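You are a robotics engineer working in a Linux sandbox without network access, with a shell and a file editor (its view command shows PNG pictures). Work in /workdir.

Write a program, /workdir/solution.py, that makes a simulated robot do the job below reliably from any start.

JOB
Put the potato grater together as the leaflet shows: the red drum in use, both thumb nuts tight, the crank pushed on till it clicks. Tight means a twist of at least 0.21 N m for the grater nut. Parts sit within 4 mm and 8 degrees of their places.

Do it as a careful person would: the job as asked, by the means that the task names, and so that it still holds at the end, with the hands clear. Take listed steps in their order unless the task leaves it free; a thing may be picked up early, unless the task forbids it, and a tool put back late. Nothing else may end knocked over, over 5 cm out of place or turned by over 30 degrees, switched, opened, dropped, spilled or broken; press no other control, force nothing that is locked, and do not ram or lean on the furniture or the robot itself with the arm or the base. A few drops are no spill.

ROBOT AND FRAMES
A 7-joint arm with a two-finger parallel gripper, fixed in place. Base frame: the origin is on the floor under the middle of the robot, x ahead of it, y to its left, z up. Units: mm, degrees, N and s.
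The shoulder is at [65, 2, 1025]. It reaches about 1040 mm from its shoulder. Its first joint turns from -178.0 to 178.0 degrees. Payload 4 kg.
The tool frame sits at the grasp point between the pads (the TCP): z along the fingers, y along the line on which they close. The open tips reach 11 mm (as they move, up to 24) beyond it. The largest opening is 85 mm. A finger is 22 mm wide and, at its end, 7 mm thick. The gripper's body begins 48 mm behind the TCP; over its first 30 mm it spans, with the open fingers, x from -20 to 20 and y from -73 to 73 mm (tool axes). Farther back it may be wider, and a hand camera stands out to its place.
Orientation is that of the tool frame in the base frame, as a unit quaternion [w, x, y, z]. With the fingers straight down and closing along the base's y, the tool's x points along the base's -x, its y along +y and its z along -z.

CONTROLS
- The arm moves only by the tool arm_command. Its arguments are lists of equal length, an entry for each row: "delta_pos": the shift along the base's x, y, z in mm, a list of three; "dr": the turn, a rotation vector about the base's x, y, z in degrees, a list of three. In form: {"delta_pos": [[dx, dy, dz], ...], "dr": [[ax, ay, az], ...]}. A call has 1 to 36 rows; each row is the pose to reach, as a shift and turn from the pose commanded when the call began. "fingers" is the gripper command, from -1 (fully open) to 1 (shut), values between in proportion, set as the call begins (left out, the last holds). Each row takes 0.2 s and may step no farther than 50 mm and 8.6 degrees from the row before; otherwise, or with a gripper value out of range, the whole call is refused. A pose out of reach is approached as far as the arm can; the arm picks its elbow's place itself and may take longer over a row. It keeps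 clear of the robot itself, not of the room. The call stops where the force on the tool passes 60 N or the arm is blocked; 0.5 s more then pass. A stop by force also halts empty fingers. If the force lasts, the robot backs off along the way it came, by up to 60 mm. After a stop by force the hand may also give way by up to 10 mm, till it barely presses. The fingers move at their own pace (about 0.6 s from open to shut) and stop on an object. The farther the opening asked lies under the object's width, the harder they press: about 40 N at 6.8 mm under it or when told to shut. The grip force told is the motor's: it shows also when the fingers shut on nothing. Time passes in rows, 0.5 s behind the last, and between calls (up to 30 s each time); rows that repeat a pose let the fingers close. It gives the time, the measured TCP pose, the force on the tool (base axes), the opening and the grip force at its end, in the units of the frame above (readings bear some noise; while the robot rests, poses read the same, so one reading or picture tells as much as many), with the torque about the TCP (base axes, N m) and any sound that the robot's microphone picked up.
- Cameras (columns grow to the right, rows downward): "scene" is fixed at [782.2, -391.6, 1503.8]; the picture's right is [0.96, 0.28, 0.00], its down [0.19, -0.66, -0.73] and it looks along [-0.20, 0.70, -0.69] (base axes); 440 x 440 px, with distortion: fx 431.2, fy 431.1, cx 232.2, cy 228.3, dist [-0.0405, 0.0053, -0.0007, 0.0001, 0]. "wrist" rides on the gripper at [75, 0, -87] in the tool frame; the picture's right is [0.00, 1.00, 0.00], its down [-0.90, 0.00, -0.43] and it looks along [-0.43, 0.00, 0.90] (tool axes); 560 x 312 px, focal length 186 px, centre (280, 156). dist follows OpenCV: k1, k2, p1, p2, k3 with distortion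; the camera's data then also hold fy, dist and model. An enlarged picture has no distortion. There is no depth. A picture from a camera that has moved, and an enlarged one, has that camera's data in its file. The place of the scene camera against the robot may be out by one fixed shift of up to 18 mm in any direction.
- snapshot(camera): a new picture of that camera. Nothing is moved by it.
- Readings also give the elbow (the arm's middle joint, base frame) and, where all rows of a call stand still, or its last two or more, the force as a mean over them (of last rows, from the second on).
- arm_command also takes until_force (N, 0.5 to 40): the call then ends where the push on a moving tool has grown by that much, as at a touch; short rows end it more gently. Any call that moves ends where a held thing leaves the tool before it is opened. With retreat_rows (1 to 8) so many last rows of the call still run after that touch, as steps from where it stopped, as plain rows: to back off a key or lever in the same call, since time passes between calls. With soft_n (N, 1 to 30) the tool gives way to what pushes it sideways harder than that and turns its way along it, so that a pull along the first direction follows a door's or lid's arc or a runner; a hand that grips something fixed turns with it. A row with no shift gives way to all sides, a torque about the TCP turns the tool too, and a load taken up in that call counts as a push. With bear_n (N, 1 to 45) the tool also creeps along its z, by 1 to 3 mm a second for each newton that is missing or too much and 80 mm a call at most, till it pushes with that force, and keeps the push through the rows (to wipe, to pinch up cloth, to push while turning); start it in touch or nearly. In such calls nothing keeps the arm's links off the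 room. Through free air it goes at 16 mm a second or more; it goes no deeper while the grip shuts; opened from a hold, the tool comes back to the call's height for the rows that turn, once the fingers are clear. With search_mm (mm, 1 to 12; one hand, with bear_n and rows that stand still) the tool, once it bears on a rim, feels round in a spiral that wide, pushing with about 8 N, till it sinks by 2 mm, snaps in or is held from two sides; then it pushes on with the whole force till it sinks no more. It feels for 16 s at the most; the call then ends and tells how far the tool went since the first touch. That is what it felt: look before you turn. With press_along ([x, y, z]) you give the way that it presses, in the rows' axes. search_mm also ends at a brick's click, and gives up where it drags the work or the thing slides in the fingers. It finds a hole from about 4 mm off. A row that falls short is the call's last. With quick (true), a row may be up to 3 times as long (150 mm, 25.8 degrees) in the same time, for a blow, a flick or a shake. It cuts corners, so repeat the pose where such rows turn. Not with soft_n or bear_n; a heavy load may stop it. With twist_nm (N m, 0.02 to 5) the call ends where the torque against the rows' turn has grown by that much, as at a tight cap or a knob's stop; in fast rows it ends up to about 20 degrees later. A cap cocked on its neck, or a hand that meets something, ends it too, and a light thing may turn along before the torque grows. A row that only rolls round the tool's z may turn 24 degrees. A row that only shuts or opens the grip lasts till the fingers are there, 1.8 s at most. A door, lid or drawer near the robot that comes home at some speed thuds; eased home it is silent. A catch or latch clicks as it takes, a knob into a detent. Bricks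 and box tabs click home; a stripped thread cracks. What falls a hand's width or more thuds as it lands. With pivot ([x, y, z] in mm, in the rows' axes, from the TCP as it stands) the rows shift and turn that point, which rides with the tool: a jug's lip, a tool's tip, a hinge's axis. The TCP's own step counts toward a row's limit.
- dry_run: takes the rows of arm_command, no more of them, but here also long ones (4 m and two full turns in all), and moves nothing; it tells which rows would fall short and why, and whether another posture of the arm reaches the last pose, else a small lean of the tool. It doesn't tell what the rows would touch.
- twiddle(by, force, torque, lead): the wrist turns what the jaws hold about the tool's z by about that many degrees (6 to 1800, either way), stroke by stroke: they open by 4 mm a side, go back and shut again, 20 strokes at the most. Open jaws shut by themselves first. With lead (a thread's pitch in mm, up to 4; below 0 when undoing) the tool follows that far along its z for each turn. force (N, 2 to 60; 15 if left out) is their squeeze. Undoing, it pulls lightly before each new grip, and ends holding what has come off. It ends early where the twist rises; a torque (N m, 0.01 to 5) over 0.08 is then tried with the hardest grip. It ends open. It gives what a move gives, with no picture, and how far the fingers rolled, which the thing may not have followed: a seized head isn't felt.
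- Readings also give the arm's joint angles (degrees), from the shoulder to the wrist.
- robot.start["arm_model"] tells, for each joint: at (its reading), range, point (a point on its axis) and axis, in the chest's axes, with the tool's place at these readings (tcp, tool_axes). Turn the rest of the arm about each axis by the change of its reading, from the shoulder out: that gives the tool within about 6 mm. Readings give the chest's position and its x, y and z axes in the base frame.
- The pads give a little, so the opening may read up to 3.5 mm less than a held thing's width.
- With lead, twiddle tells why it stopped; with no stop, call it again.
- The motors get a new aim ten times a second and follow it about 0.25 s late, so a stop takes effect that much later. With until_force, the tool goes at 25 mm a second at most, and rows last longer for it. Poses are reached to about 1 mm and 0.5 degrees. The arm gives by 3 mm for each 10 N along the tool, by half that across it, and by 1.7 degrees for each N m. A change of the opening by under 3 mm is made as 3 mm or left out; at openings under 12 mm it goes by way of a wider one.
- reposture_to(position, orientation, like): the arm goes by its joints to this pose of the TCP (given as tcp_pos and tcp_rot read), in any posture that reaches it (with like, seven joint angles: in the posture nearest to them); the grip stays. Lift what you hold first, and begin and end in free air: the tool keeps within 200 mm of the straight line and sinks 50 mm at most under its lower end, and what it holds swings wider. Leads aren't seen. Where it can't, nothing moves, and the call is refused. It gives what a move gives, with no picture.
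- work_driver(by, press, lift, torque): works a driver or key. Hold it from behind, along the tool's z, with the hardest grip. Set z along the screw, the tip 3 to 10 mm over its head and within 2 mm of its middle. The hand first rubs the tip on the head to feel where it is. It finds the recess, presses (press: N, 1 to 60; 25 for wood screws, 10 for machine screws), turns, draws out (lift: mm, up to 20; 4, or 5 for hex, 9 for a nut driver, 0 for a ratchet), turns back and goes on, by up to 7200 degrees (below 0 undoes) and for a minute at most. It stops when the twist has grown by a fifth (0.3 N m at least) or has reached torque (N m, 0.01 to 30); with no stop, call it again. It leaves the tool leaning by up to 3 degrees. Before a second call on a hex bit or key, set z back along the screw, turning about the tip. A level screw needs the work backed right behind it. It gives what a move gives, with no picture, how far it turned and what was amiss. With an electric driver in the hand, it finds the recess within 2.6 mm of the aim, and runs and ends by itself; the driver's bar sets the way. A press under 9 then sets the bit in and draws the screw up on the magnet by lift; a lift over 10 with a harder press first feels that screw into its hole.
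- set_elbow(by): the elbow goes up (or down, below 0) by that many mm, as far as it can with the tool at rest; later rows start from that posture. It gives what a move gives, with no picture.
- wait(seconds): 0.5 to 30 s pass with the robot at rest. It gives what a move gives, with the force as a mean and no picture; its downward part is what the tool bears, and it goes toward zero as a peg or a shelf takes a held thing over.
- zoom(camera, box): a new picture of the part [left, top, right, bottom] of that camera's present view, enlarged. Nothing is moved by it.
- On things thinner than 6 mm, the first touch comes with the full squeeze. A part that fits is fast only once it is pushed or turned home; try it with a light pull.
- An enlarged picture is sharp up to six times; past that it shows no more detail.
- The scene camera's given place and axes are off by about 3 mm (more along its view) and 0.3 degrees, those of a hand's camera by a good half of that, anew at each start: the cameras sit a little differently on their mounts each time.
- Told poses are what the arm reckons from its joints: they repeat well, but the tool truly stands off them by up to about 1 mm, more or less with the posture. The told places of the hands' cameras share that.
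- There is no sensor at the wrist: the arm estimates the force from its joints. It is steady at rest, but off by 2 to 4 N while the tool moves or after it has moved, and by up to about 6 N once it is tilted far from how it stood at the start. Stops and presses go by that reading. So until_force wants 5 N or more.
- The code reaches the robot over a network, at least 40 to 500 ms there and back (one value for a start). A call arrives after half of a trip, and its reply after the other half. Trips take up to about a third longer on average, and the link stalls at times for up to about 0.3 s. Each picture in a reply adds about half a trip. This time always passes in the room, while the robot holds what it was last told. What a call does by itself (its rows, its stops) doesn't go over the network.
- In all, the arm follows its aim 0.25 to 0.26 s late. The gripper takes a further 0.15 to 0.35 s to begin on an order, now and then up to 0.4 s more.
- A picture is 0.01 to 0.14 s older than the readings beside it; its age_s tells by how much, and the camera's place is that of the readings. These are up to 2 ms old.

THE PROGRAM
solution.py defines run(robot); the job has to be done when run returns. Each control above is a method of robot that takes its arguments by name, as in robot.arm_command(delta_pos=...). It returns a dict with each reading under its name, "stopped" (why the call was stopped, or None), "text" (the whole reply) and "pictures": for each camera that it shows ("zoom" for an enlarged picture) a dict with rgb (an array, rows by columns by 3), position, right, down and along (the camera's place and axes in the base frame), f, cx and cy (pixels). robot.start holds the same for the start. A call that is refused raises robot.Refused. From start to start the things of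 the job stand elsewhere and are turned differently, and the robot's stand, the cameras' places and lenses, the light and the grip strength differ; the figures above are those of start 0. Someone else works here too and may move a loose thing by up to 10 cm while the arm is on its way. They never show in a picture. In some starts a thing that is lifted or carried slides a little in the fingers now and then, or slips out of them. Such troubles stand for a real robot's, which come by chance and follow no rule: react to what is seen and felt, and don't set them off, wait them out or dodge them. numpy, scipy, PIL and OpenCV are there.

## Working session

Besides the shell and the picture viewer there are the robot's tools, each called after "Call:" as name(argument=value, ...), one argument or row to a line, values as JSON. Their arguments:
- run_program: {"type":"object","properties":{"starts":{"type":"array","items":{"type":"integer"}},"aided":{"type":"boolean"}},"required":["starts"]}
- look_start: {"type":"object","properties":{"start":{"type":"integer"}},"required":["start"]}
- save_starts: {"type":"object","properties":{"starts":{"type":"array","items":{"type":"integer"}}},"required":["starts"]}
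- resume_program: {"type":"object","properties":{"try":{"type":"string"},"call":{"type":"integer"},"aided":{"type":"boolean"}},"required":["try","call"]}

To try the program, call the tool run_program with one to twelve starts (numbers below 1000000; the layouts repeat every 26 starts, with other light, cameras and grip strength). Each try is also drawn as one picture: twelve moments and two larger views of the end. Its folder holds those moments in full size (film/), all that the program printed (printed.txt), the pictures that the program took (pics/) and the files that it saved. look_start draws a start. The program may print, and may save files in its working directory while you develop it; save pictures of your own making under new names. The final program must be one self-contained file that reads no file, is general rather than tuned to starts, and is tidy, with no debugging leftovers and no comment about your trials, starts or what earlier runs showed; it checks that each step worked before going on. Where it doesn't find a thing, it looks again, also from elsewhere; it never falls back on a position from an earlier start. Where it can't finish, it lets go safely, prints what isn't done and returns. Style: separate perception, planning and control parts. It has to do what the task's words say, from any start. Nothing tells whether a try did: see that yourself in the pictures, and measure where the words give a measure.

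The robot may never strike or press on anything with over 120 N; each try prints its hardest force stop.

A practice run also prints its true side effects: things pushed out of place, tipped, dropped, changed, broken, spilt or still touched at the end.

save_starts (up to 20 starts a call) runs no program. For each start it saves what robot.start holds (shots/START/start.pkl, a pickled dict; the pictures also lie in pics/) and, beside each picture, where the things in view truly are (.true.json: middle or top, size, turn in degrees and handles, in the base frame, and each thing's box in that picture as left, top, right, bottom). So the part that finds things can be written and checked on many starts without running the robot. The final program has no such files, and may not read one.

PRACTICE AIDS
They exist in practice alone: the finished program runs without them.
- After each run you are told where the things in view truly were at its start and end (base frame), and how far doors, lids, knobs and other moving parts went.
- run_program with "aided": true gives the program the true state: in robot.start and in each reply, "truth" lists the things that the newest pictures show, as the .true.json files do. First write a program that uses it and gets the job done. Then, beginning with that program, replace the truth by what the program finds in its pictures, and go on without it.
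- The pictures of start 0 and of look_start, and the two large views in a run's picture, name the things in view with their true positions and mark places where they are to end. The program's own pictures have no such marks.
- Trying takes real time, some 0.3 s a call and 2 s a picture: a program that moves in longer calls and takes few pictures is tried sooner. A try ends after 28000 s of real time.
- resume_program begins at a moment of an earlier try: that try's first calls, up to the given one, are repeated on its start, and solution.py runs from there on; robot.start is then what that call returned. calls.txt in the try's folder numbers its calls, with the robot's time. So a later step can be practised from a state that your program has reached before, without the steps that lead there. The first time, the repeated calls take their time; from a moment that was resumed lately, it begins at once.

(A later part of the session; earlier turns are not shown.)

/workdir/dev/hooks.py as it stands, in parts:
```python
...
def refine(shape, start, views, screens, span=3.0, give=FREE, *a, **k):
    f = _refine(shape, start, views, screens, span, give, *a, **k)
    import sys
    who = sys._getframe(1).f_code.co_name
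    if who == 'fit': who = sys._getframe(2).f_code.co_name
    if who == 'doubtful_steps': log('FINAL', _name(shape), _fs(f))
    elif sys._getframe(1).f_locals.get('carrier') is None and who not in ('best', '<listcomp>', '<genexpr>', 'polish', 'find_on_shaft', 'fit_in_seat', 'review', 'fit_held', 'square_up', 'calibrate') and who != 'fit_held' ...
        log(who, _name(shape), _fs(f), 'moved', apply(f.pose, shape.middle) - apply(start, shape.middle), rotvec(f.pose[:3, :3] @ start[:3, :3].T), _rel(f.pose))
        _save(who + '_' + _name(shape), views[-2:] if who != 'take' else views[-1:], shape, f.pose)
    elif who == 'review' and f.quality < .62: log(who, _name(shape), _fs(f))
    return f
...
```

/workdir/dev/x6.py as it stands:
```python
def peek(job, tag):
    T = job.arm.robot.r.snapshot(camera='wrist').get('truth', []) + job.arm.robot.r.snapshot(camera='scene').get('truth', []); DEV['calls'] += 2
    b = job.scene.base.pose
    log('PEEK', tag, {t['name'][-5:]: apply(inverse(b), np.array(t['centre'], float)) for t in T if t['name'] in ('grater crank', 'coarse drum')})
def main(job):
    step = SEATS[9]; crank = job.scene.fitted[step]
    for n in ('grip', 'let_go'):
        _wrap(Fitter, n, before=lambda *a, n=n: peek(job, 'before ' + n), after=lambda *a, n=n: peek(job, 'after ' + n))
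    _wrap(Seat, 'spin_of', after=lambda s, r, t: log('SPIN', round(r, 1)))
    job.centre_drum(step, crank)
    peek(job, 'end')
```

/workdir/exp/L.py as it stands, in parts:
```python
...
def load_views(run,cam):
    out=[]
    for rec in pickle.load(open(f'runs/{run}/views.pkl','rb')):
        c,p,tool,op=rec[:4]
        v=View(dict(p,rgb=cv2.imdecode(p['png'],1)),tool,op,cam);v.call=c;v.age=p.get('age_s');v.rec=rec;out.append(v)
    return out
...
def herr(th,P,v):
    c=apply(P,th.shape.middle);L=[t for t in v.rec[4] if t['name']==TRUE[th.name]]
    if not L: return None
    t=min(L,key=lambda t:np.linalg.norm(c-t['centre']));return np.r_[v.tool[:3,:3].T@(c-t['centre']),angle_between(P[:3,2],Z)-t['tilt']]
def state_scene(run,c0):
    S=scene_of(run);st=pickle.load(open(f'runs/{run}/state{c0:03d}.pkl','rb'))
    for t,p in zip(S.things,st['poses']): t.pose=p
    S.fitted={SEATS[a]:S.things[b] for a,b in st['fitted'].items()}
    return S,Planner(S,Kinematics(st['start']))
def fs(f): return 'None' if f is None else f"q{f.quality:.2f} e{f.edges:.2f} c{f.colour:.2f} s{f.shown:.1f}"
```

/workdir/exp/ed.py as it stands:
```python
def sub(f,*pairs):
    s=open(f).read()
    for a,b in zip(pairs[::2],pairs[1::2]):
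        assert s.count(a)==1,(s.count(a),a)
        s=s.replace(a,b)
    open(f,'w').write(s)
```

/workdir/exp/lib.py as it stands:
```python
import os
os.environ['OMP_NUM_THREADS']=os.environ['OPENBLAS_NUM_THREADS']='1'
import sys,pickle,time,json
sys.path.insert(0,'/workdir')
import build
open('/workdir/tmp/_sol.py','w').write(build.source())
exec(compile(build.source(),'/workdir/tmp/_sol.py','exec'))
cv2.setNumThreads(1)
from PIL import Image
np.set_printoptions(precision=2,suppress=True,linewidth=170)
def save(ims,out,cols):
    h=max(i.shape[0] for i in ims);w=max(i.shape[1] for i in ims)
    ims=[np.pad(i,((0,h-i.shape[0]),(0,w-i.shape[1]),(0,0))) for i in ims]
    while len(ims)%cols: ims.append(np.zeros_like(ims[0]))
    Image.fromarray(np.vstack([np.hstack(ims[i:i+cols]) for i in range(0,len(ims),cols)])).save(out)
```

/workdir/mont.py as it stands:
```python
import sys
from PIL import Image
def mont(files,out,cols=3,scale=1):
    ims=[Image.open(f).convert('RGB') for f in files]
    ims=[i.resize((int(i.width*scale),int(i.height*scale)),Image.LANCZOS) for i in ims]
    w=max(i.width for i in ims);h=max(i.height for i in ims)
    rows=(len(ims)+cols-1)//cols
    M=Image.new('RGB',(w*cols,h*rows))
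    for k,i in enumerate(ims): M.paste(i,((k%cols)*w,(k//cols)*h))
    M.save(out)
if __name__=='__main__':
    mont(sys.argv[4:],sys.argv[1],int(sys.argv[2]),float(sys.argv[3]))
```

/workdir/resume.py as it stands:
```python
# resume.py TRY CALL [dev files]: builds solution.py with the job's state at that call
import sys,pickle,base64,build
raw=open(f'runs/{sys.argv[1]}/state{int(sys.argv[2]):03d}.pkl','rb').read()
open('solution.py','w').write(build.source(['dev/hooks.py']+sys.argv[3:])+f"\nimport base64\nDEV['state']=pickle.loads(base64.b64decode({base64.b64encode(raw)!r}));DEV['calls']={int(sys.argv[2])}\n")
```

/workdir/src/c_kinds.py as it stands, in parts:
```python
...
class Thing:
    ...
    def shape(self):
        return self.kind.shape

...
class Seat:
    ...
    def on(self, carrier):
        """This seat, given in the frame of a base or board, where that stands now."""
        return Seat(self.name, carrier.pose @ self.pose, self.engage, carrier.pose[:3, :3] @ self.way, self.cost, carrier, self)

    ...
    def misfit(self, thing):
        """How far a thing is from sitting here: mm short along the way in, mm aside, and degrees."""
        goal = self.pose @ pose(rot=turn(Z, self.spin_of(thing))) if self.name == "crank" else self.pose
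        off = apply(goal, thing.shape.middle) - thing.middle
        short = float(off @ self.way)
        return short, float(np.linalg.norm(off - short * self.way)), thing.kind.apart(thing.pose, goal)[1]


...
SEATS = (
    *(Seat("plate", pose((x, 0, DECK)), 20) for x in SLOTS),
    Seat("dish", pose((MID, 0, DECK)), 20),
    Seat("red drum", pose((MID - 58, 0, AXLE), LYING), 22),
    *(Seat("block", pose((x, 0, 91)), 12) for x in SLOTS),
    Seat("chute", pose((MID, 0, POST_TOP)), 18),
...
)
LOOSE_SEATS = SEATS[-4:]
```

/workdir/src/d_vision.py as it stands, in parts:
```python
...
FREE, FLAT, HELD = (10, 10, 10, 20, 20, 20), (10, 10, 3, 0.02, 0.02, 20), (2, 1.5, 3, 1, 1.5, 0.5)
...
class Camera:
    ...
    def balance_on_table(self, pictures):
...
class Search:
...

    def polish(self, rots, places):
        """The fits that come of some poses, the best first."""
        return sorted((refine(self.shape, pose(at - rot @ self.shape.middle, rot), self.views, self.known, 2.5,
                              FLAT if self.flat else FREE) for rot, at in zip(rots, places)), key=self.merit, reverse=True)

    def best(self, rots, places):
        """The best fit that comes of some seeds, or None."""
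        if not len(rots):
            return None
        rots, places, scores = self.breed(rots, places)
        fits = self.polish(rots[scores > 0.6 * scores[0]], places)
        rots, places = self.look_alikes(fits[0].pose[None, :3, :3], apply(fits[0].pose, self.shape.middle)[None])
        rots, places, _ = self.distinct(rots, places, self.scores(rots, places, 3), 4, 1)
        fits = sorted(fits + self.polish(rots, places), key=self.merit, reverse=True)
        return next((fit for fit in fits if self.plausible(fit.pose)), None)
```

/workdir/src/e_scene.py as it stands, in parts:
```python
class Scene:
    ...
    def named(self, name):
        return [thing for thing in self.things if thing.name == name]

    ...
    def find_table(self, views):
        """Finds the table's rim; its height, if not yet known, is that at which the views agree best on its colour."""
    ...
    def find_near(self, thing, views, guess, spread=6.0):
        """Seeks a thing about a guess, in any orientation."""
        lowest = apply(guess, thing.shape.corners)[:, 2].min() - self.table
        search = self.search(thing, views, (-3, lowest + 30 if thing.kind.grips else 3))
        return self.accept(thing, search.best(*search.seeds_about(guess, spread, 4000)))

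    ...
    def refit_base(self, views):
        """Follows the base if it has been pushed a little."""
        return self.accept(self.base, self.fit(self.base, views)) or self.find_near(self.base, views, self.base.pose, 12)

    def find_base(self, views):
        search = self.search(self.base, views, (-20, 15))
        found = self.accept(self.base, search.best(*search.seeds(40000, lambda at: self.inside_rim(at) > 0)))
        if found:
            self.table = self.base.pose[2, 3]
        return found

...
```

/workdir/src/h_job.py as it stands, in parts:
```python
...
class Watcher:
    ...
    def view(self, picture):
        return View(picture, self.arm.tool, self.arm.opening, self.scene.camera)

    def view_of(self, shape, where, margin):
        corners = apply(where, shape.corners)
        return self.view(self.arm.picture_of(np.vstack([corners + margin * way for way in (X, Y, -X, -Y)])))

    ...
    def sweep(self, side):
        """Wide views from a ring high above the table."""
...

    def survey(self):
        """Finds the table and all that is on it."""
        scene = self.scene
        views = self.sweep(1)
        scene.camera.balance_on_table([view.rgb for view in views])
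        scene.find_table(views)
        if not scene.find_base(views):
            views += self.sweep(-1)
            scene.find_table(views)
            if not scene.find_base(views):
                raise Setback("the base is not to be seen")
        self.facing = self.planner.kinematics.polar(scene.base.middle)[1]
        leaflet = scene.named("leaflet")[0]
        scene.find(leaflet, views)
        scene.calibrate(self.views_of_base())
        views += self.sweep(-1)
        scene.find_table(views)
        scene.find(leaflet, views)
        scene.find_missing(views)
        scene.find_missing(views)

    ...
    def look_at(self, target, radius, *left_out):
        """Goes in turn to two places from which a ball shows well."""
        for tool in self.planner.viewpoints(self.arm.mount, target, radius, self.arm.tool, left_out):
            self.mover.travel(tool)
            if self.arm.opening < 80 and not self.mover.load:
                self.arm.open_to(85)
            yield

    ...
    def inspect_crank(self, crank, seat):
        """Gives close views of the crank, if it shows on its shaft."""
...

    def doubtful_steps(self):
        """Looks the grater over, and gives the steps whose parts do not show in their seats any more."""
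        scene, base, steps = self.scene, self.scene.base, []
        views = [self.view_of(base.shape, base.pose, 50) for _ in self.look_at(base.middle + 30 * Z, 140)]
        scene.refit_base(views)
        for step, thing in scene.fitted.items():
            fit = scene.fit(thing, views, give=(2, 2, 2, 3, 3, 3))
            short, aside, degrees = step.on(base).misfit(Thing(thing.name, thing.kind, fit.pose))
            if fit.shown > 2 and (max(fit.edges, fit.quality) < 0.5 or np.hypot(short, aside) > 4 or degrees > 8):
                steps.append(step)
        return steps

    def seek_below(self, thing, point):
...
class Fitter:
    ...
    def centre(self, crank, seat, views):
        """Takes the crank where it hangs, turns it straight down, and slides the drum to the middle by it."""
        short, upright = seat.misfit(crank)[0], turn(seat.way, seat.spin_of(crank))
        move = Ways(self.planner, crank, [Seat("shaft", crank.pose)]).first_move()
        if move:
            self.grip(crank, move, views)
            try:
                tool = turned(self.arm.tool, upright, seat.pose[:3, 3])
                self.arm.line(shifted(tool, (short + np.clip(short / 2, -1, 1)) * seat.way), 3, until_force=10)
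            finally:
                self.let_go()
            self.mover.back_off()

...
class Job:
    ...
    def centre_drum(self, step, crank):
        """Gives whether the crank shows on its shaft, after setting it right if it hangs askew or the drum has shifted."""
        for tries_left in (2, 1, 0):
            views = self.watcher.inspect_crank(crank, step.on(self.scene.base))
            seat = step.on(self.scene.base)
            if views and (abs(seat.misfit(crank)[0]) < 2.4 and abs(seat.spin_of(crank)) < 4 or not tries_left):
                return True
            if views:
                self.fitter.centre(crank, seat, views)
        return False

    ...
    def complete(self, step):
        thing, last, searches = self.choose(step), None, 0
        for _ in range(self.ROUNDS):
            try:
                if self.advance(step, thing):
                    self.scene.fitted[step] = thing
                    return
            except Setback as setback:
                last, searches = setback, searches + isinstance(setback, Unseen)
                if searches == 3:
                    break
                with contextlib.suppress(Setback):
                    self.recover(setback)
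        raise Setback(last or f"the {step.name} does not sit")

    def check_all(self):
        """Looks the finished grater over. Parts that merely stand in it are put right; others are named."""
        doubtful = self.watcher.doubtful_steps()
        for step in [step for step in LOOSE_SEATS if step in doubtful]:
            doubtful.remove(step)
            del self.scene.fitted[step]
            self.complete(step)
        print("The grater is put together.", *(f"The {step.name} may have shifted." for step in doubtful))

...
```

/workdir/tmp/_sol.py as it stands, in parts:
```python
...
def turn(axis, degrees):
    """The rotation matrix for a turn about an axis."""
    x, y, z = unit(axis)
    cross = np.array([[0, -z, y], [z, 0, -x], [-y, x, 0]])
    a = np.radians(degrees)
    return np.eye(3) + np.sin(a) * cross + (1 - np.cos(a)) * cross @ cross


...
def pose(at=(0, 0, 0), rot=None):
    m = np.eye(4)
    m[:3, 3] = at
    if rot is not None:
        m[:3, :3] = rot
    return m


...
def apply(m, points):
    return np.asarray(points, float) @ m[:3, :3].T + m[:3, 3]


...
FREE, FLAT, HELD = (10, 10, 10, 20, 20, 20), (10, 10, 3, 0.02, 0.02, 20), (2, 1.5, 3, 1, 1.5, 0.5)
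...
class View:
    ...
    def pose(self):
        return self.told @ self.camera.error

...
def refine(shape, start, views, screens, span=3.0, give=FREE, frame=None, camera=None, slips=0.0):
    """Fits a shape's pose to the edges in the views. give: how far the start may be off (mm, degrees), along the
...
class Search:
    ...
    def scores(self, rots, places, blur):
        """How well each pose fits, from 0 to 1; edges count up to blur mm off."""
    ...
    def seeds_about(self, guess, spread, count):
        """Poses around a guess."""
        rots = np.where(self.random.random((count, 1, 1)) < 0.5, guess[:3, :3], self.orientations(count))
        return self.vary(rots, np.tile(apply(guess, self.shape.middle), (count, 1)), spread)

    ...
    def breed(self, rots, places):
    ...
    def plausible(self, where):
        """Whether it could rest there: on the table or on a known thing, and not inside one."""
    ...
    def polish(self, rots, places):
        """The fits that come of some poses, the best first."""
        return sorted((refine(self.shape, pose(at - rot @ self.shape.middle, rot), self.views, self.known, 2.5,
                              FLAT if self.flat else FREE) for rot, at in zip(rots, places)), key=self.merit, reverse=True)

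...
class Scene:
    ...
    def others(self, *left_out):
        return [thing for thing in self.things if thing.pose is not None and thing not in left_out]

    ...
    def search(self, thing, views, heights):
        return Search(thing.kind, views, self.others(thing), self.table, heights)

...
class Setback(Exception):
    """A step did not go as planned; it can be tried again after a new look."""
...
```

```bash
cd /workdir; python3 lg.py 023_start34 -a | grep -v 'grip crank\|refit\|MISFIT' | cut -c1-200
```

```text
== runs/023_start34/log.txt
743  . 4 [593.1 145.0 907.0] F [-0.2 -0.2 0.0] w 85.2 
746  . 10 [539.9 125.2 907.6] F [1.1 0.3 -0.9] w 85.2 
749 INSEAT crank q0.86 e0.85 c0.89 s6.8 [0.1 0.2 2.6] err[-0.6 -0.1 0.7] t0
749 SPIN -0.3
749 SPIN -0.3
749 SPIN -0.3
751 PEEK before grip { drum: [52.6 -0.2 84.7]) crank: [136.7 0.2 58.7])}
752  . 1 {fingers: 0.06} [540.1 125.2 906.9] F [0.6 0.5 -0.7] w 40.5 
753  . 31 [553.1 153.7 833.9] F [1.2 0.5 0.2] w 40.5 
756  . 11 {until_force: 9} [552.4 165.1 790.2] F [1.5 -0.5 0.0] w 40.5 
757  . 1 {fingers: 1.0} [552.6 165.0 790.4] F [1.8 -0.4 0.2] w 21.9 
759 PEEK after grip { drum: [52.6 -0.2 84.7]) crank: [136.7 0.2 58.7])}
760  . 3 {until_force: 10} [552.1 168.2 790.8] F [1.2 -1.2 -1.2] w 21.9 
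762 PEEK before let_go { drum: [49.5 -0.7 84.7]) crank: [133.7 0.7 58.7])}
763  . 1 {fingers: 0.26} [552.2 168.0 790.8] F [1.3 -1.1 -1.1] w 31.2 
765 PEEK after let_go { drum: [52.6 -0.2 84.7]) crank: [135.7 0.4 58.7])}
766  . 6 [554.2 156.4 833.7] F [1.3 -0.4 -0.5] w 31.2 
767  . 8 [548.0 186.9 938.3] F [0.4 -0.6 -0.6] w 31.2 
768  . 1 {fingers: -1.0} [547.9 186.9 938.3] F [0.4 -0.7 -0.6] w 85.2 
771  . 22 [593.0 144.3 906.8] F [1.1 0.4 -0.2] w 85.2 
774 INSEAT crank q0.87 e0.86 c0.89 s5.7 [0.1 0.2 2.2] err[-0.2 -0.1 1. ] t-0
774 SPIN -0.2
774 SPIN -0.2
776 PEEK end { drum: [52.8 -0.3 84.5]) crank: [135.9 0.3 58.5])}
776 STEP 
776 real 1420 cpu 4
```

```bash
cd /workdir; cat > /tmp/e3.py <<'EOF'
exec(open('exp/ed.py').read())
sub('src/h_job.py','(short + np.clip(short / 2, -1, 1)) * seat.way','(short + np.clip(short / 2, -self.PLAY, self.PLAY)) * seat.way',
'abs(seat.misfit(crank)[0]) < 2.4 and','abs(seat.misfit(crank)[0]) < 3 and')
EOF
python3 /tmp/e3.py
python3 lg.py 020_start0 833 840; python3 lg.py 020_start3 215 240 -a | cut -c1-200; python3 lg.py 020_start38 596 640 | cut -c1-170
```

```text
== runs/020_start0/log.txt
833 TRUTH 14 worst 2.0 baseoff [-0.8 -1.3 0.5] red drum[1.8 0.7 -0.5]t0
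838 refit_base base q0.74 e0.77 c0.67 s6.9 moved [-0.5 0.7 0.5] [-0. 0. 0.] [0.8 -0.2 0.5] z[0.0 -0.0 1.0]
838 FINAL plate q0.63 e0.75 c0.68 s1.5
838 MISFIT plate [0.7 1. 0.3]
838 FINAL plate q0.55 e0.80 c0.64 s1.1
838 MISFIT plate [0.1 0.7 0.3]
838 FINAL dish q0.74 e0.85 c0.52 s5.3
838 MISFIT dish [-0.1 0.5 0.9]
838 FINAL red drum q0.73 e0.79 c0.60 s2.4
838 MISFIT red drum [-0.5 1.4 0.1]
838 FINAL block q0.35 e0.42 c0.24 s7.4
838 MISFIT block [0.1 0.5 0.6]
838 FINAL block q0.52 e0.74 c0.11 s3.2
838 MISFIT block [0.2 0.9 0.8]
838 FINAL chute q0.83 e0.79 c0.91 s8.8
838 MISFIT chute [1. 0.5 0.6]
838 FINAL nut q0.83 e0.88 c0.73 s11.5
838 MISFIT nut [1.6 0.6 0.4]
838 FINAL nut q0.81 e0.88 c0.68 s11.4
838 MISFIT nut [1.4 0.3 0.2]
838 FINAL crank q0.96 e0.97 c0.94 s3.0
838 MISFIT crank [1.7 0.3 0.3]
838 FINAL pusher q0.90 e0.87 c0.96 s7.2
838 MISFIT pusher [0.8 0.4 0.8]
838 FINAL brush q0.60 e0.75 c0.45 s1.7
838 MISFIT brush [1.2 0.7 0.7]
838 FINAL blue drum q0.85 e0.83 c0.87 s6.6
838 MISFIT blue drum [1.3 0.6 0. ]
838 FINAL yellow drum q0.82 e0.81 c0.84 s6.8
838 MISFIT yellow drum [1.6 0.4 0.4]
838 DOUBT [block]
839 TRUTH 14 worst 2.0 baseoff [-1.2 -0.6 1.1] red drum[1.8 0.7 -0.5]t0
840 STEP 
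840 real 1994 cpu 121
== runs/020_start3/log.txt
217 search red drum 2 q0.78 e0.82 c0.72 s5.9 ([542.1 -122.7 825.8]) 90 [-15.1 -0.1 84.9] z[1.0 0.01 -0.0])
217 square red drum 0.0 err[0.1 0.3 0.8] t0
217 MISFIT red drum [-0.8 2.5 0.5]
218 TRUTH 4 worst 2.1 baseoff [-0.2 0.9 1.1] red drum[1.9 0.8 -0.5]t0
218 STEP block
219  . 11 [439.5 -427.2 844.8] F [-0.1 1.9 -1.1] w 85.2 
222  . 10 [384.1 -576.4 819.9] F [1.1 1.6 0.2] w 85.2 
224 search block 2 q0.90 e0.93 c0.85 s11.0 ([393.7 -460.2 763.4]) 1 [58.1 -368.2 9.8] z[-0.01 0.0 1.0])
224 square block 0.0 err[0.8 0.8 1.4] t0
224 PLAN block (block 3.8 open 42 w 24 tcp [0.  0.  38.2]) lean 0 0)
225  . 1 {fingers: 0.01} [384.5 -576.1 820.1] F [0.5 1.1 -0.1] w 41.6 
226  . 11 [393.2 -459.6 834.7] F [-0.7 1.3 -0.4] w 42.0 
228 grip block q0.92 e0.92 c0.90 s8.8 moved [-0.3 -0.3 -0.4] [-0.2 -0.1 0.1] [57.9 -368.6 9.4] z[-0.0 0.0 1.0]
228 grip block q0.91 e0.93 c0.87 s12.3 moved [-0.1 -0.1 -0.1] [-0. -0. 0.1] [58. -368.4 9.7] z[0.0 0.0 1.0]
229  . 11 {until_force: 9} [393.3 -459.8 789.0] F [1.4 1.7 0.9] w 41.6 
230  . 1 {fingers: 1.0} [393.4 -459.9 789.2] F [1.4 1.6 1.1] w 0.0 
231  . 1 {fingers: 0.01} [393.4 -459.9 789.2] F [1.3 1.7 0.9] w 42.4 
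232  . 6 [393.3 -460.1 834.3] F [-0.6 1.8 -1.2] w 42.4 
232 SETBACK the fingers did not close on the block
233  . 2 [393.3 -460.1 833.9] F [-0.7 1.7 -1.1] w 42.4 
234  . 4 [392.9 -460.4 859.0] F [0.7 2.1 -0.2] w 42.4 
235  . 5 [395.3 -465.6 875.5] F [0.1 1.9 -0.3] w 42.4 
236  . 1 {fingers: -1.0} [395.2 -465.5 875.2] F [0.4 2.0 -0.2] w 84.8 
239  . 14 [451.2 -453.4 844.7] F [-0.2 1.2 0.1] w 84.8 
== runs/020_start38/log.txt
602 search block 2 q0.72 e0.72 c0.72 s5.7 ([429.2 145.1 841.4]) 26 [99. 0.2 89.4] z[-0.44 -0.0 0.9])
602 square block 26.4 err[-4.8 -1.9 -1.6] t26
602 MISFIT block [-2.9 5.9 26.4]
602 PLAN block (block 11.1 open 42 w 24 tcp [-14.2 0.  38.2]) lean 11 15)
602 MISFIT block [-2.9 5.9 26.4]
605 grip block q0.73 e0.75 c0.70 s5.5 moved [0.7 0.5 0.1] [0.6 -1.6 0.5] [97.7 -0. 89.4] z[-0.42 -0.01 0.91]
605 grip block q0.73 e0.73 c0.72 s6.0 moved [0.1 0. -0. ] [-0.8 -0.1 0.7] [98.8 0.4 89.4] z[-0.45 -0.02 0.89]
610 held block q0.59 e0.61 c0.55 s7.3 moved [-0.1 -0.1 0.5] [0. -1. -0.] err[-4.9 -0.5 3.1] t27
612 held block q0.64 e0.60 c0.72 s7.1 moved [-0.3 0.1 1.4] [-0. -0.7 0. ] err[-5.6 -0.1 3.7] t-24
613 sight base q0.70 e0.83 c0.47 s3.9 moved [0.3 -0.8 -0.2] [-0. -0. 0.1] [-0. 0.8 -0.2] z[-0.0 -0.0 1.0]
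615 held block SLID q0.69 e0.70 c0.67 s7.2 moved [-4.5 -0. 14. ] [0. -0.9 -0. ] err[-8.8 0.4 16. ] t-24
616 sight base q0.69 e0.82 c0.46 s4.0 moved [0.5 -0.7 -0.2] [-0. -0. 0.] [-0.2 0.9 -0.2] z[0.0 -0.0 1.0]
616 SETBACK the block has slid in the fingers
618 PLAN block (block 0.9 open 24.1 w 24.1 tcp [-14.2 -0.  52.7]) lean False 16)
620 held block q0.66 e0.63 c0.70 s7.3 moved [-4.4 0. 14.5] [-0. -0.6 0.1] err[-9.5 -0. 16.6] t-24
621 sight base q0.69 e0.80 c0.49 s4.0 moved [0.4 -0.3 -0.3] [-0. -0. 0.1] [-0.2 0.5 -0.3] z[0.0 -0.0 1.0]
623 held block q0.68 e0.66 c0.72 s7.2 moved [-4.5 0.1 13.7] [-0. -1. 0.1] err[-9.5 0.3 16.4] t-24
624 sight base q0.71 e0.81 c0.52 s3.9 moved [0.2 -0.4 -0.3] [-0. -0. 0.1] [-0. 0.4 -0.3] z[0.0 -0.0 1.0]
626 held block q0.66 e0.66 c0.67 s7.2 moved [-4.5 -0.1 14.2] [0. -0.9 0. ] err[-9.5 -0.2 16.7] t-24
627 sight base q0.73 e0.86 c0.50 s3.9 moved [0.2 -0.7 -0.1] [-0. 0. 0.] [0.1 0.8 -0.1] z[-0.0 -0.0 1.0]
629  . 11 {until_force: 7} [421.8 141.7 883.9] F [2.7 0.9 0.8] w 24.1 stopped in row 11: touch
629 INSERT block short -0.7
638 search block 2 q0.51 e0.65 c0.25 s8.3 ([422.5 153.7 842.2]) 31 [101.6 -6.7 90.7] z[-0.42 -0.3 0.86])
638 search block 2 q0.66 e0.73 c0.53 s7.7 ([389.3 129.6 751.5]) 11 [135.9 1.7 -1.6] z[0.03 -0.19 0.98])
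```

```bash
cd /workdir; python3 lg.py 020_start3 236 262 | cut -c1-150 | head -12; python3 lg.py 020_start38 489 602 -b | grep -v "^[0-9]* \(sight\|grip\)" | cut -c1-150; ls runs/020_start38/o60*; python3 mont.py tmp/m.png 1 0.9 runs/020_start38/o602_search_block.jpg runs/020_start38/o615_held_block.jpg
```

```text
== runs/020_start3/log.txt
241 search block 2 q0.22 e0.26 c0.15 s13.3 ([377.2 -433.9 761.3]) 142 [24.3 -352.2 30. ] z[0.61 0.08 -0.79])
241 search block 2 q0.85 e0.84 c0.85 s10.5 ([352.7 -424.1 763.2]) 3 [5. -352.2 9.6] z[0.05 -0.01 1.0])
247 search block 2 q0.86 e0.91 c0.77 s9.8 ([352.3 -423.4 763.2]) 1 [5.2 -351.9 9.6] z[-0.01 -0.0 1.0])
247 square block 0.0 err[0.4 0.6 1.2] t0
247 PLAN block (block 3.8 open 42 w 24 tcp [0.  0.  38.2]) lean 0 0)
251 grip block q0.91 e0.97 c0.82 s8.7 moved [0.1 -0. 0. ] [-0.1 -0. -0.1] [5.2 -351.9 9.7] z[-0.0 0.0 1.0]
251 grip block q0.88 e0.92 c0.80 s11.4 moved [0. -0. 0.] [-0. -0. -0.] [5.1 -351.9 9.7] z[0.0 0.0 1.0]
256 held block q0.91 e0.95 c0.83 s6.1 moved [-0.1 -0.1 -0.1] [0. -0.1 -0. ] err[-0.7 -0.6 -1.2] t0
258 held block q0.74 e0.79 c0.64 s6.0 moved [-0.1 -0.1 0.1] [0. 0.2 -0. ] err[-0.4 -0.5 -0.4] t-1
259 sight base q0.77 e0.92 c0.49 s5.3 moved [-0.1 -0.3 -0.2] [0. -0. 0.] [0. -0.3 -0.2] z[-0.0 -0.0 1.0]
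261 held block q0.80 e0.89 c0.65 s6.2 moved [0. -0.1 0.3] [0. 0.1 -0. ] err[-0.5 -0.3 -0.3] t0
== runs/020_start38/log.txt
489 TRUTH 5 worst 1.8 baseoff [0.6 0.7 0.8] 
489 STEP block
496 square block 0.0 err[0.6 0. 0.1] t0
496 PLAN block (spot 20.8 open 42 w 24 tcp [-20.6 0.  31. ]) lean 45 45)
496 PLAN block (spot 20.8 open 42 w 24 tcp [-20.6 0.  31. ]) lean 45 45)
504 held block q0.86 e0.95 c0.70 s5.2 moved [-0.6 0.1 -0.6] [-0.1 0.1 0.1] err[-1.2 -0.6 0.3] t0
506  . 21 [511.8 469.0 822.6] F [4.2 0.8 1.3] w 0.0 stopped in row 9: the held thing left the tool; the commanded pose is now the measured one
506 SETBACK the block slipped out
521 square block 0.0 err[-0.8 0.4 0.5] t-0
521 PLAN block (spot 44.1 open 36 w 24 tcp [-17.8 0.  -1.8]) lean 45 45)
521 PLAN block (spot 44.1 open 36 w 24 tcp [-17.8 0.  -1.8]) lean 45 45)
530 held block q0.75 e0.78 c0.69 s12.4 moved [-0.2 -0.1 -0.1] [-0. 0. 0.] err[0.6 -0.1 0.5] t-0
533 held block q0.64 e0.73 c0.49 s11.2 moved [-0.6 -0.1 -0.5] [-0. -0.5 0. ] err[-0.4 0.4 -0.2] t-0
535 held block q0.66 e0.72 c0.56 s11.2 moved [-0.5 0.2 -0.5] [-0. -0.3 0.1] err[-0.2 0.2 -0.4] t0
536 INSERT spot short -1.0
546 square block 0.0 err[-0.4 0.5 -0. ] t-0
546 PLAN block (spot 20.9 open 42 w 24 tcp [-20.6 0.  31. ]) lean 45 45)
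546 PLAN block (spot 20.9 open 42 w 24 tcp [-20.6 0.  31. ]) lean 45 45)
554 held block q0.82 e0.92 c0.65 s6.4 moved [0.5 -0. 0.5] [0. 0.3 -0. ] err[0.5 0.1 -0.8] t-0
557 held block q0.71 e0.69 c0.76 s6.4 moved [0.6 -0.1 0.3] [0. 0.8 -0. ] err[2.3 0.1 -1.6] t-4
559 held block q0.71 e0.69 c0.76 s6.4 moved [0.2 -0.1 0.5] [-0. 0.7 -0. ] err[2.1 -0.6 -1.5] t-5
561  . 6 {until_force: 7} [316.2 611.3 774.4] F [2.8 -0.3 0.0] w 24.1 stopped in row 6: touch
561 INSERT spot short 2.2
571 square block 0.0 err[-0.1 0.4 -0.8] t0
571 review blue drum q0.55 e0.75 c0.41 s1.6
571 PLAN block (block 3.7 open 42 w 24 tcp [4.  0.  41.2]) lean 0 0)
579 held block q0.81 e0.91 c0.63 s7.2 moved [-0.2 -0.1 0.6] [0. -0.6 -0. ] err[0.7 0.6 0.4] t1
582 held block q0.69 e0.76 c0.57 s7.2 moved [-0.2 0.1 -0.3] [-0. -0.1 0. ] err[-0.2 0. -0.7] t-0
585 held block q0.73 e0.79 c0.60 s7.2 moved [-0.2 0.1 -0.8] [-0. 0.1 0. ] err[0.4 -0.7 -0.6] t0
588 held block q0.66 e0.81 c0.38 s7.3 moved [-0.1 0.2 0.2] [-0.1 -0.2 0. ] err[0.9 0.2 0.1] t1
591  . 11 {until_force: 7} [431.5 146.3 872.4] F [0.8 -0.1 1.1] w 24.1 stopped in row 11: touch
591 INSERT block short -0.7
602 square block 26.4 err[-4.8 -1.9 -1.6] t26
602 MISFIT block [-2.9 5.9 26.4]
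602 PLAN block (block 11.1 open 42 w 24 tcp [-14.2 0.  38.2]) lean 11 15)
602 MISFIT block [-2.9 5.9 26.4]
runs/020_start38/o602_search_block.jpg
runs/020_start38/o605_grip_block.jpg
```

View /workdir/tmp/m.png

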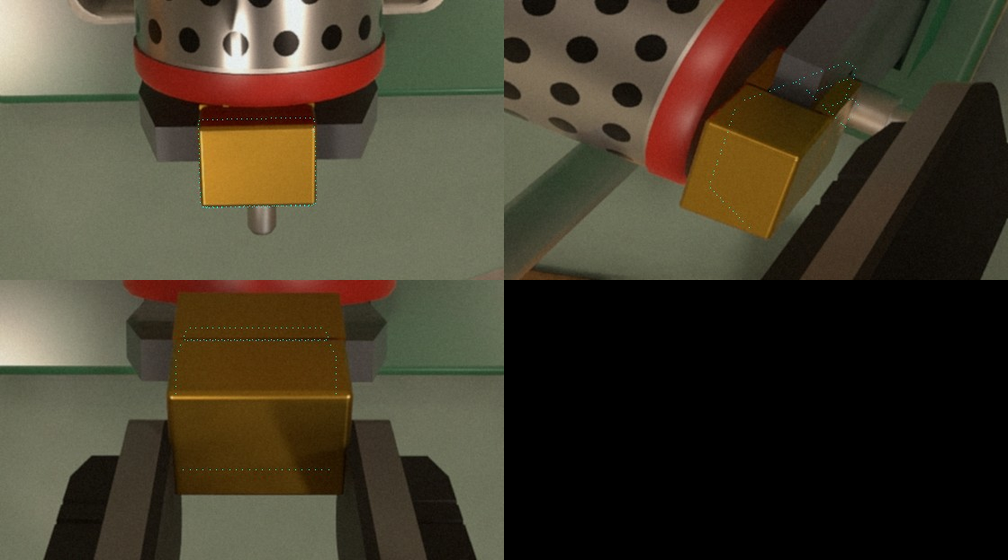

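```bash
cd /workdir; export OMP_NUM_THREADS=1; cat > exp/k2.py <<'EOF'
exec(open('/workdir/exp/L.py').read())
run='020_start38';S,P=state_scene(run,675)
V=[v for v in load_views(run,S.camera) if 592<v.call<=602];print([v.call for v in V])
close=[V[0],V[2]]
th=S.fitted[SEATS[5]];del S.fitted[SEATS[5]];th.pose=SEATS[5].on(S.base).pose
g=th.pose
for span in (2,2.5,3,4):
    f=refine(th.shape,g,close,S.others(th),span,FREE);print(span,fs(f),round(f.evidence,2),herr(th,f.pose,close[0]))
se=S.search(th,close,(-3,apply(g,th.shape.corners)[:,2].min()-S.table+30));print(se.plausible(f.pose))
r=se.breed(*se.seeds_about(g,6,4000));print(r[2].round(2),se.scores(f.pose[None,:3,:3],apply(f.pose,th.shape.middle)[None],1.5))
for f in se.polish(r[0],r[1]): print(fs(f),round(f.evidence,2),herr(th,f.pose,close[0]).round(1),se.plausible(f.pose))
for v in close:
    f=refine(th.shape,g,[v],S.others(th),3,FREE);print(fs(f),herr(th,f.pose,close[0]).round(1))
EOF
python3 exp/k2.py
```

```text
[597, 598, 601, 602]
2 q0.79 e0.85 c0.68 s6.8 1.64 [ 0.81  0.25 -0.52  1.63]
2.5 q0.79 e0.85 c0.68 s6.8 1.65 [ 0.81  0.26 -0.54  1.58]
3 q0.79 e0.85 c0.68 s6.8 1.65 [ 0.81  0.25 -0.52  1.61]
4 q0.79 e0.85 c0.68 s6.8 1.65 [ 0.81  0.25 -0.53  1.59]
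True
[0.52 0.52 0.49 0.44 0.43 0.42 0.42 0.42] [0.48]
q0.69 e0.70 c0.67 s6.8 1.07 [ 1.3  0.2 -0.6  3.5] True
q0.72 e0.70 c0.75 s5.0 0.91 [-3.6 -0.7 -0.9 24.6] True
q0.69 e0.67 c0.73 s5.9 0.9 [-2.8 -0.4 -2.1 27.6] True
q0.61 e0.56 c0.68 s12.1 0.88 [ 0.9  0.1 -0.5 92.1] True
q0.58 e0.54 c0.64 s15.2 0.85 [  0.4   0.2  -0.3 177.1] True
q0.58 e0.52 c0.68 s9.4 0.52 [ -1.4  -1.2   1.3 100.2] True
q0.56 e0.52 c0.64 s6.5 0.35 [ 2.6 -1.2 -1.2 31.5] True
q0.55 e0.47 c0.70 s11.8 0.3 [ -2.6  -0.4  -1.7 150.8] True
q0.79 e0.86 c0.66 s7.0 [-0.3  0.3  0.1  5.2]
q0.80 e0.83 c0.75 s6.7 [ 1.   0.  -0.2  2.1]
```

```bash
cd /workdir; export OMP_NUM_THREADS=1; cat > /tmp/e4.py <<'EOF'
exec(open('exp/ed.py').read())
sub('src/d_vision.py',
'''    def polish(self, rots, places):
        """The fits that come of some poses, the best first."""
        return sorted((refine(self.shape, pose(at - rot @ self.shape.middle, rot), self.views, self.known, 2.5,
                              FLAT if self.flat else FREE) for rot, at in zip(rots, places)), key=self.merit, reverse=True)

    def best(self, rots, places):
        """The best fit that comes of some seeds, or None."""
''','''    def polish(self, rots, places, guesses=()):
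        """The fits that come of some poses, the best first."""
        starts = [*(pose(at - rot @ self.shape.middle, rot) for rot, at in zip(rots, places)), *guesses]
        fits = [refine(self.shape, start, self.views, self.known, 2.5, FLAT if self.flat else FREE) for start in starts]
        return sorted(fits, key=self.merit, reverse=True)

    def best(self, rots, places, guesses=()):
        """The best fit that comes of some seeds and guesses, or None."""
''',
'fits = self.polish(rots[scores > 0.6 * scores[0]], places)','fits = self.polish(rots[scores > 0.6 * scores[0]], places, guesses)')
sub('src/e_scene.py','search.best(*search.seeds_about(guess, spread, 4000)))','search.best(*search.seeds_about(guess, spread, 4000), [guess]))')
sub('src/c_kinds.py','LOOSE_SEATS = SEATS[-4:]','''# The steps that can be done again once the grater is together.
OPEN_SEATS = tuple(seat for seat in SEATS if seat.name not in ("plate", "dish", "red drum", "chute", "nut"))''')
sub('src/h_job.py',
'''    def doubtful_steps(self):
        """Looks the grater over, and gives the steps whose parts do not show in their seats any more."""
        scene, base, steps = self.scene, self.scene.base, []
        views = [self.view_of(base.shape, base.pose, 50) for _ in self.look_at(base.middle + 30 * Z, 140)]
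        scene.refit_base(views)
        for step, thing in scene.fitted.items():
            fit = scene.fit(thing, views, give=(2, 2, 2, 3, 3, 3))
            short, aside, degrees = step.on(base).misfit(Thing(thing.name, thing.kind, fit.pose))
            if fit.shown > 2 and (max(fit.edges, fit.quality) < 0.5 or np.hypot(short, aside) > 4 or degrees > 8):
                steps.append(step)
        return steps
''','''    def doubtful_steps(self):
        """Looks the grater over, and gives the steps whose parts do not show in their seats, not even from nearby."""
        scene, base, steps = self.scene, self.scene.base, []
        whole = [self.view_of(base.shape, base.pose, 50) for _ in self.look_at(base.middle + 30 * Z, 140)]
        scene.refit_base(whole)
        for step, thing in scene.fitted.items():
            if scene.unseated(step, whole):
                close = [self.view_of(thing.shape, thing.pose, 14) for _ in self.look_at(thing.middle, thing.shape.radius, thing)]
                steps += [step] * scene.unseated(step, close or whole)
        return steps
''',
'''        """Looks the finished grater over. Parts that merely stand in it are put right; others are named."""
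''','''        """Looks the finished grater over. Parts that can still be got at are put right; others are named."""
''',
'for step in LOOSE_SEATS if','for step in OPEN_SEATS if',
'''    def survey(self):
        """Finds the table and all that is on it."""
        scene = self.scene
        views = self.sweep(1)
        scene.camera.balance_on_table([view.rgb for view in views])
        scene.find_table(views)
        if not scene.find_base(views):
            views += self.sweep(-1)
            scene.find_table(views)
            if not scene.find_base(views):
                raise Setback("the base is not to be seen")
        self.facing''','''    def seek_base(self):
        """Finds the table and the base, looking ever farther to the sides. Gives the views that it took."""
        scene, views = self.scene, self.sweep(1)
        scene.camera.balance_on_table([view.rgb for view in views])
        for side, farther in ((-1, 0), (1, 50), (-1, -100), (0, None)):
            scene.find_table(views)
            if scene.find_base(views):
                return views
            if side:
                self.facing += farther
                views += self.sweep(side)
        raise Setback("the base is not to be seen")

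    def survey(self):
        """Finds the table and all that is on it."""
        scene, views = self.scene, self.seek_base()
        self.facing''',
'''        except Setback as setback:
            left = [step.name for step in SEATS if step not in self.scene.fitted]
            print(f"Stopped, as {setback}. Not fitted: {', '.join(left)}.")
''','''        except Exception as trouble:
            left = [step.name for step in SEATS if step not in self.scene.fitted]
            print(f"Stopped: {trouble}. Not fitted: {', '.join(left) or 'nothing'}.")
''')
sub('src/e_scene.py','''    def find_base(self, views):
''','''    def unseated(self, step, views):
        """Whether the views speak against a fitted part being in its seat."""
        thing = self.fitted[step]
        fit = self.fit(thing, views, give=(2, 2, 2, 3, 3, 3))
        short, aside, degrees = step.on(self.base).misfit(Thing(thing.name, thing.kind, fit.pose))
        return bool(fit.shown > 2 and (max(fit.edges, fit.quality) < 0.5 or np.hypot(short, aside) > 4 or degrees > 8))

    def find_base(self, views):
''')
sub('dev/hooks.py',"if who == 'doubtful_steps':","if who == 'unseated':")
EOF
python3 /tmp/e4.py; cat exp/lib.py | head -20; sed -i 's/r=se.breed.*/print(fs(se.best(*se.seeds_about(g,6,4000),[g])));sys.exit()/' exp/k2.py; python3 exp/k2.py | tail -1
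```

```text
import os
os.environ['OMP_NUM_THREADS']=os.environ['OPENBLAS_NUM_THREADS']='1'
import sys,pickle,time,json
sys.path.insert(0,'/workdir')
import build
open('/workdir/tmp/_sol.py','w').write(build.source())
exec(compile(build.source(),'/workdir/tmp/_sol.py','exec'))
cv2.setNumThreads(1)
from PIL import Image
np.set_printoptions(precision=2,suppress=True,linewidth=170)
def save(ims,out,cols):
    h=max(i.shape[0] for i in ims);w=max(i.shape[1] for i in ims)
    ims=[np.pad(i,((0,h-i.shape[0]),(0,w-i.shape[1]),(0,0))) for i in ims]
    while len(ims)%cols: ims.append(np.zeros_like(ims[0]))
    Image.fromarray(np.vstack([np.hstack(ims[i:i+cols]) for i in range(0,len(ims),cols)])).save(out)
q0.79 e0.85 c0.68 s6.8
```

```bash
cd /workdir; export OMP_NUM_THREADS=1; cat > /tmp/e5.py <<'EOF'
exec(open('exp/ed.py').read())
sub('src/h_job.py','''        scene, views = self.scene, self.sweep(1)
        scene.camera.balance_on_table([view.rgb for view in views])
        for side, farther in ((-1, 0), (1, 50), (-1, -100), (0, None)):
            scene.find_table(views)
            if scene.find_base(views):
                return views
            if side:
                self.facing += farther
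                views += self.sweep(side)
''','''        scene, ahead, views = self.scene, self.facing, []
        for side, aside in ((1, 0), (-1, 0), (1, 50), (-1, -50)):
            self.facing = ahead + aside
            views += self.sweep(side)
            scene.camera.balance_on_table([view.rgb for view in views])
            scene.find_table(views)
            if scene.find_base(views):
                return views
''')
EOF
python3 /tmp/e5.py; cat >> dev/x6.py <<'EOF'
    job.watcher.doubtful_steps()
EOF
python3 resume.py 020_start38 932 dev/x6.py
```

```text
(no output)
```

Call:
resume_program(
  try="020_start38",
  call=932,
  aided=true,
)

```text
start 38: the program ran to its end; ended at 1498 s after 8 calls; force stops 0; side effects: grater spare0 on the floor; picture: runs/024_start38/film.png
truly, at the start (base frame, mm): grater base middle [515.0, 180.0, 807.0], turned -158.0 degrees; side plate middle [218.0, 312.0, 794.0], turned -50.0 degrees; bearing block middle [645.0, -195.0, 749.0], turned 57.0 degrees; fine drum middle [201.0, 490.0, 777.0], turned 74.0 degrees; side plate middle [257.0, 266.0, 794.0], turned -50.0 degrees; bearing block middle [774.0, -148.0, 749.0], turned 10.0 degrees; medium drum middle [341.0, 474.0, 778.0], turned 59.0 degrees; catch dish middle [184.0, 402.0, 765.0], turned -156.0 degrees; coarse drum middle [609.0, -67.0, 778.0], turned -133.0 degrees; feed chute middle [766.0, 103.0, 774.0], turned 47.0 degrees; potato pusher middle [348.0, 305.0, 788.0], turned 25.0 degrees; drum brush middle [324.0, 388.0, 810.0], turned -50.0 degrees; grater nut middle [845.0, -16.0, 759.0], turned 147.0 degrees; grater nut middle [877.0, 32.0, 759.0], turned 7.0 degrees; grater crank middle [678.0, 9.0, 761.0],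 turned 47.0 degrees; parts board middle [717.0, 6.0, 747.0], turned -43.0 degrees
truly, at the end (base frame, mm): grater base middle [518.0, 181.0, 807.0], turned -157.0 degrees; side plate middle [525.0, 184.0, 798.0], turned -157.0 degrees; bearing block middle [645.0, -195.0, 749.0], turned 57.0 degrees; fine drum middle [-129.0, 256.0, 44.0], turned 103.0 degrees; side plate middle [438.0, 146.0, 798.0], turned -157.0 degrees; bearing block middle [328.0, 669.0, 753.0], turned -140.0 degrees; medium drum middle [446.0, 456.0, 778.0], turned 52.0 degrees; catch dish middle [480.0, 165.0, 769.0], turned 24.0 degrees; coarse drum middle [476.0, 162.0, 825.0], turned -67.0 degrees; feed chute middle [766.0, 103.0, 774.0], turned 47.0 degrees; potato pusher middle [429.0, 254.0, 770.0], turned 9.0 degrees; drum brush middle [446.0, 375.0, 811.0], turned -70.0 degrees; grater nut middle [845.0, -16.0, 759.0], turned 147.0 degrees; grater nut middle [877.0, 32.0, 759.0], turned 7.0 degrees; grater crank middle [678.0, 9.0, 761.0], turned 47.0 degrees; socket board middle [404.0, 393.0, 757.0], turned -54.0 degrees
CRASH
```

```bash
cd /workdir; python3 lg.py 024_start38 -a | cut -c1-200 | tail -32; wc -l runs/024_start38/calls.txt; for n in 100 200 300 400 500 600 700 900 932; do echo "$(sed -n ${n}p runs/020_start38/calls.txt | cut -c1-50) | $(sed -n ${n}p runs/024_start38/calls.txt | cut -c1-50)"; done
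```

```text
== runs/024_start38/log.txt
933  . 15 [193.6 304.3 1164.1] F [1.9 0.9 0.2] w 84.7 out of reach approached as far as the arm can: row 2 (row 2: joint 6 7 at its end (1 is at the shoulder); short by 12.0 mm and 1.0 degrees)|hardes
935  . 21 [383.0 71.5 907.2] F [2.1 1.1 0.1] w 84.7 hardest press of base trunk or arm so far: 66 N|stops so far: 6
938  . 18 [384.2 77.4 933.7] F [1.5 0.8 0.5] w 84.7 out of reach approached as far as the arm can: row 3 (row 3: joint 6 7 at its end (1 is at the shoulder); short by 15.0 mm and 5.0 degrees)|hardest 
940  . 23 [383.7 79.0 934.2] F [2.6 0.9 0.6] w 84.7 out of reach approached as far as the arm can: row 1 (row 1: joint 6 7 at its end (1 is at the shoulder); short by 2.0 mm and 4.0 degrees)|hardest p
940 SETBACK the arm fell short
940 Traceback (most recent call last):
  File "solution.py", line 2655, in run
    main(make_job(robot))
    ~~~~^^^^^^^^^^^^^^^^^
  File "solution.py", line 2691, in main
    job.centre_drum(step, crank)
    ~~~~~~~~~~~~~~~^^^^^^^^^^^^^
  File "solution.py", line 2429, in centre_drum
    views = self.watcher.inspect_crank(crank, step.on(self.scene.base))
  File "solution.py", line 2107, in inspect_crank
    for _ in self.look_at(hub, 65, crank):
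             ~~~~~~~~~~~~^^^^^^^^^^^^^^^^
  File "solution.py", line 2084, in look_at
    self.mover.travel(tool)
    ~~~~~~~~~~~~~~~~~^^^^^^
  File "solution.py", line 1986, in travel
    raise Setback("the arm fell short")
<run_path>.Setback: the arm fell short

940 STEP 
940 real 919 cpu 1

940 runs/024_start38/calls.txt
100 158.3 s arm_command | 100 158.3 s arm_command
200 315.4 s zoom | 200 315.4 s zoom
300 487.3 s arm_command | 300 487.3 s arm_command
400 691.1 s arm_command | 400 695.1 s arm_command
500 855.6 s arm_command | 500 858.8 s arm_command
600 1031.0 s zoom | 600 1024.6 s zoom
700 1174.0 s arm_command | 700 1166.4 s arm_command
900 1804.3 s arm_command | 900 1442.0 s arm_command
932 1849.5 s arm_command | 932 1486.2 s arm_command
```

```bash
cd /workdir; export OMP_NUM_THREADS=1; python3 - <<'EOF'
s=open('dev/x6.py').read()
s=s.replace("    job.centre_drum(step, crank)\n","""    seat = step.on(job.scene.base); views = job.watcher.inspect_crank(crank, seat)
    job.fitter.centre(crank, replace(seat, pose=seat.pose @ pose(rot=turn(Z, 7))), views)
    job.centre_drum(step, crank)
""")
open('dev/x6.py','w').write(s)
EOF
python3 resume.py 020_start34 742 dev/x6.py
```

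```text
(no output)
```

Call:
resume_program(
  try="020_start34",
  call=742,
  aided=true,
)

```text
start 34: the program ran to its end; ended at 1629 s after 39 calls; force stops 0; side effects: none; picture: runs/025_start34/film.png
truly, at the start (base frame, mm): grater base middle [529.0, 313.0, 807.0], turned -81.0 degrees; side plate middle [215.0, 389.0, 794.0], turned -50.0 degrees; bearing block middle [735.0, -119.0, 752.0], turned 50.0 degrees; fine drum middle [229.0, 643.0, 771.0], turned -118.0 degrees; side plate middle [253.0, 343.0, 794.0], turned -50.0 degrees; bearing block middle [733.0, 46.0, 762.0], turned 37.0 degrees; medium drum middle [368.0, 516.0, 818.0], turned 137.0 degrees; catch dish middle [150.0, 435.0, 765.0], turned 167.0 degrees; coarse drum middle [601.0, -4.0, 778.0], turned -132.0 degrees; feed chute middle [754.0, 190.0, 774.0], turned -127.0 degrees; potato pusher middle [249.0, 542.0, 788.0], turned -50.0 degrees; drum brush middle [320.0, 465.0, 810.0], turned -50.0 degrees; grater nut middle [822.0, 65.0, 759.0], turned -132.0 degrees; grater nut middle [870.0, 118.0, 759.0], turned -42.0 degrees; grater crank middle [669.0, 73.0, 761.0], turned 48.0 degrees; socket board middle [279.0, 483.0, 757.0], turned -50.0 degrees
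truly, at the end (base frame, mm): grater base middle [529.0, 313.0, 807.0], turned -81.0 degrees; side plate middle [528.0, 319.0, 799.0], turned -81.0 degrees; bearing block middle [543.0, 227.0, 844.0], turned 98.0 degrees; fine drum middle [229.0, 644.0, 771.0], turned -118.0 degrees; side plate middle [543.0, 227.0, 799.0], turned -81.0 degrees; bearing block middle [528.0, 319.0, 844.0], turned 99.0 degrees; medium drum middle [368.0, 516.0, 818.0], turned 137.0 degrees; catch dish middle [536.0, 273.0, 769.0], turned 99.0 degrees; coarse drum middle [537.0, 264.0, 825.0], turned 9.0 degrees; feed chute middle [536.0, 273.0, 881.0], turned -82.0 degrees; potato pusher middle [249.0, 542.0, 788.0], turned -50.0 degrees; drum brush middle [320.0, 465.0, 810.0], turned -50.0 degrees; grater nut middle [470.0, 263.0, 871.0], turned -139.0 degrees; grater nut middle [601.0, 283.0, 871.0], turned -20.0 degrees; grater crank middle [550.0, 182.0, 799.0], turned -173.0 degrees; socket board middle [279.0, 483.0, 757.0], turned -50.0 degrees
```

```bash
cd /workdir; python3 lg.py 025_start34 | grep 'PEEK\|SPIN\|INSEAT\|DOUBT\|SETBACK' | uniq | cut -c1-200
```

```text
749 INSEAT crank q0.86 e0.84 c0.90 s6.8 [0.3 0.2 2.2] err[-1. -0.2 0.4] t0
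749 SPIN -7.2
751 PEEK before grip { drum: [52.7 -0.2 84.8]) crank: [136.7 0.4 58.8])}
758 PEEK after grip { drum: [52.7 -0.2 84.8]) crank: [136.7 0.4 58.8])}
761 PEEK before let_go { drum: [49.5 -0.7 84.8]) crank: [133.  3.  58.8])}
764 PEEK after let_go { drum: [49.7 0.3 84.8]) crank: [132.7 1.  58.8])}
773 INSEAT crank q0.84 e0.81 c0.90 s6.1 [-0. 0.9 0.3] err[-0. -0.1 0.6] t-0
773 SPIN 0.7
775 PEEK end { drum: [50.8 0.3 85. ]) crank: [133.8 1.  59. ])}
780 SPIN 0.1
780 DOUBT []
```

```bash
cd /workdir; export OMP_NUM_THREADS=1; cat > /tmp/e6.py <<'EOF'
exec(open('exp/ed.py').read())
sub('src/h_job.py','''                last, searches = setback, searches + isinstance(setback, Unseen)
''','''                print(f"Setback in fitting the {step.name}: {setback}.")
                last, searches = setback, searches + isinstance(setback, Unseen)
''')
EOF
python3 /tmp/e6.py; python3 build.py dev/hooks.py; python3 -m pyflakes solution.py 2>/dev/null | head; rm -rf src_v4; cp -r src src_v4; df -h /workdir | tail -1
```

```text
/dev/vda        252G  6.1G   76G   8% /
```

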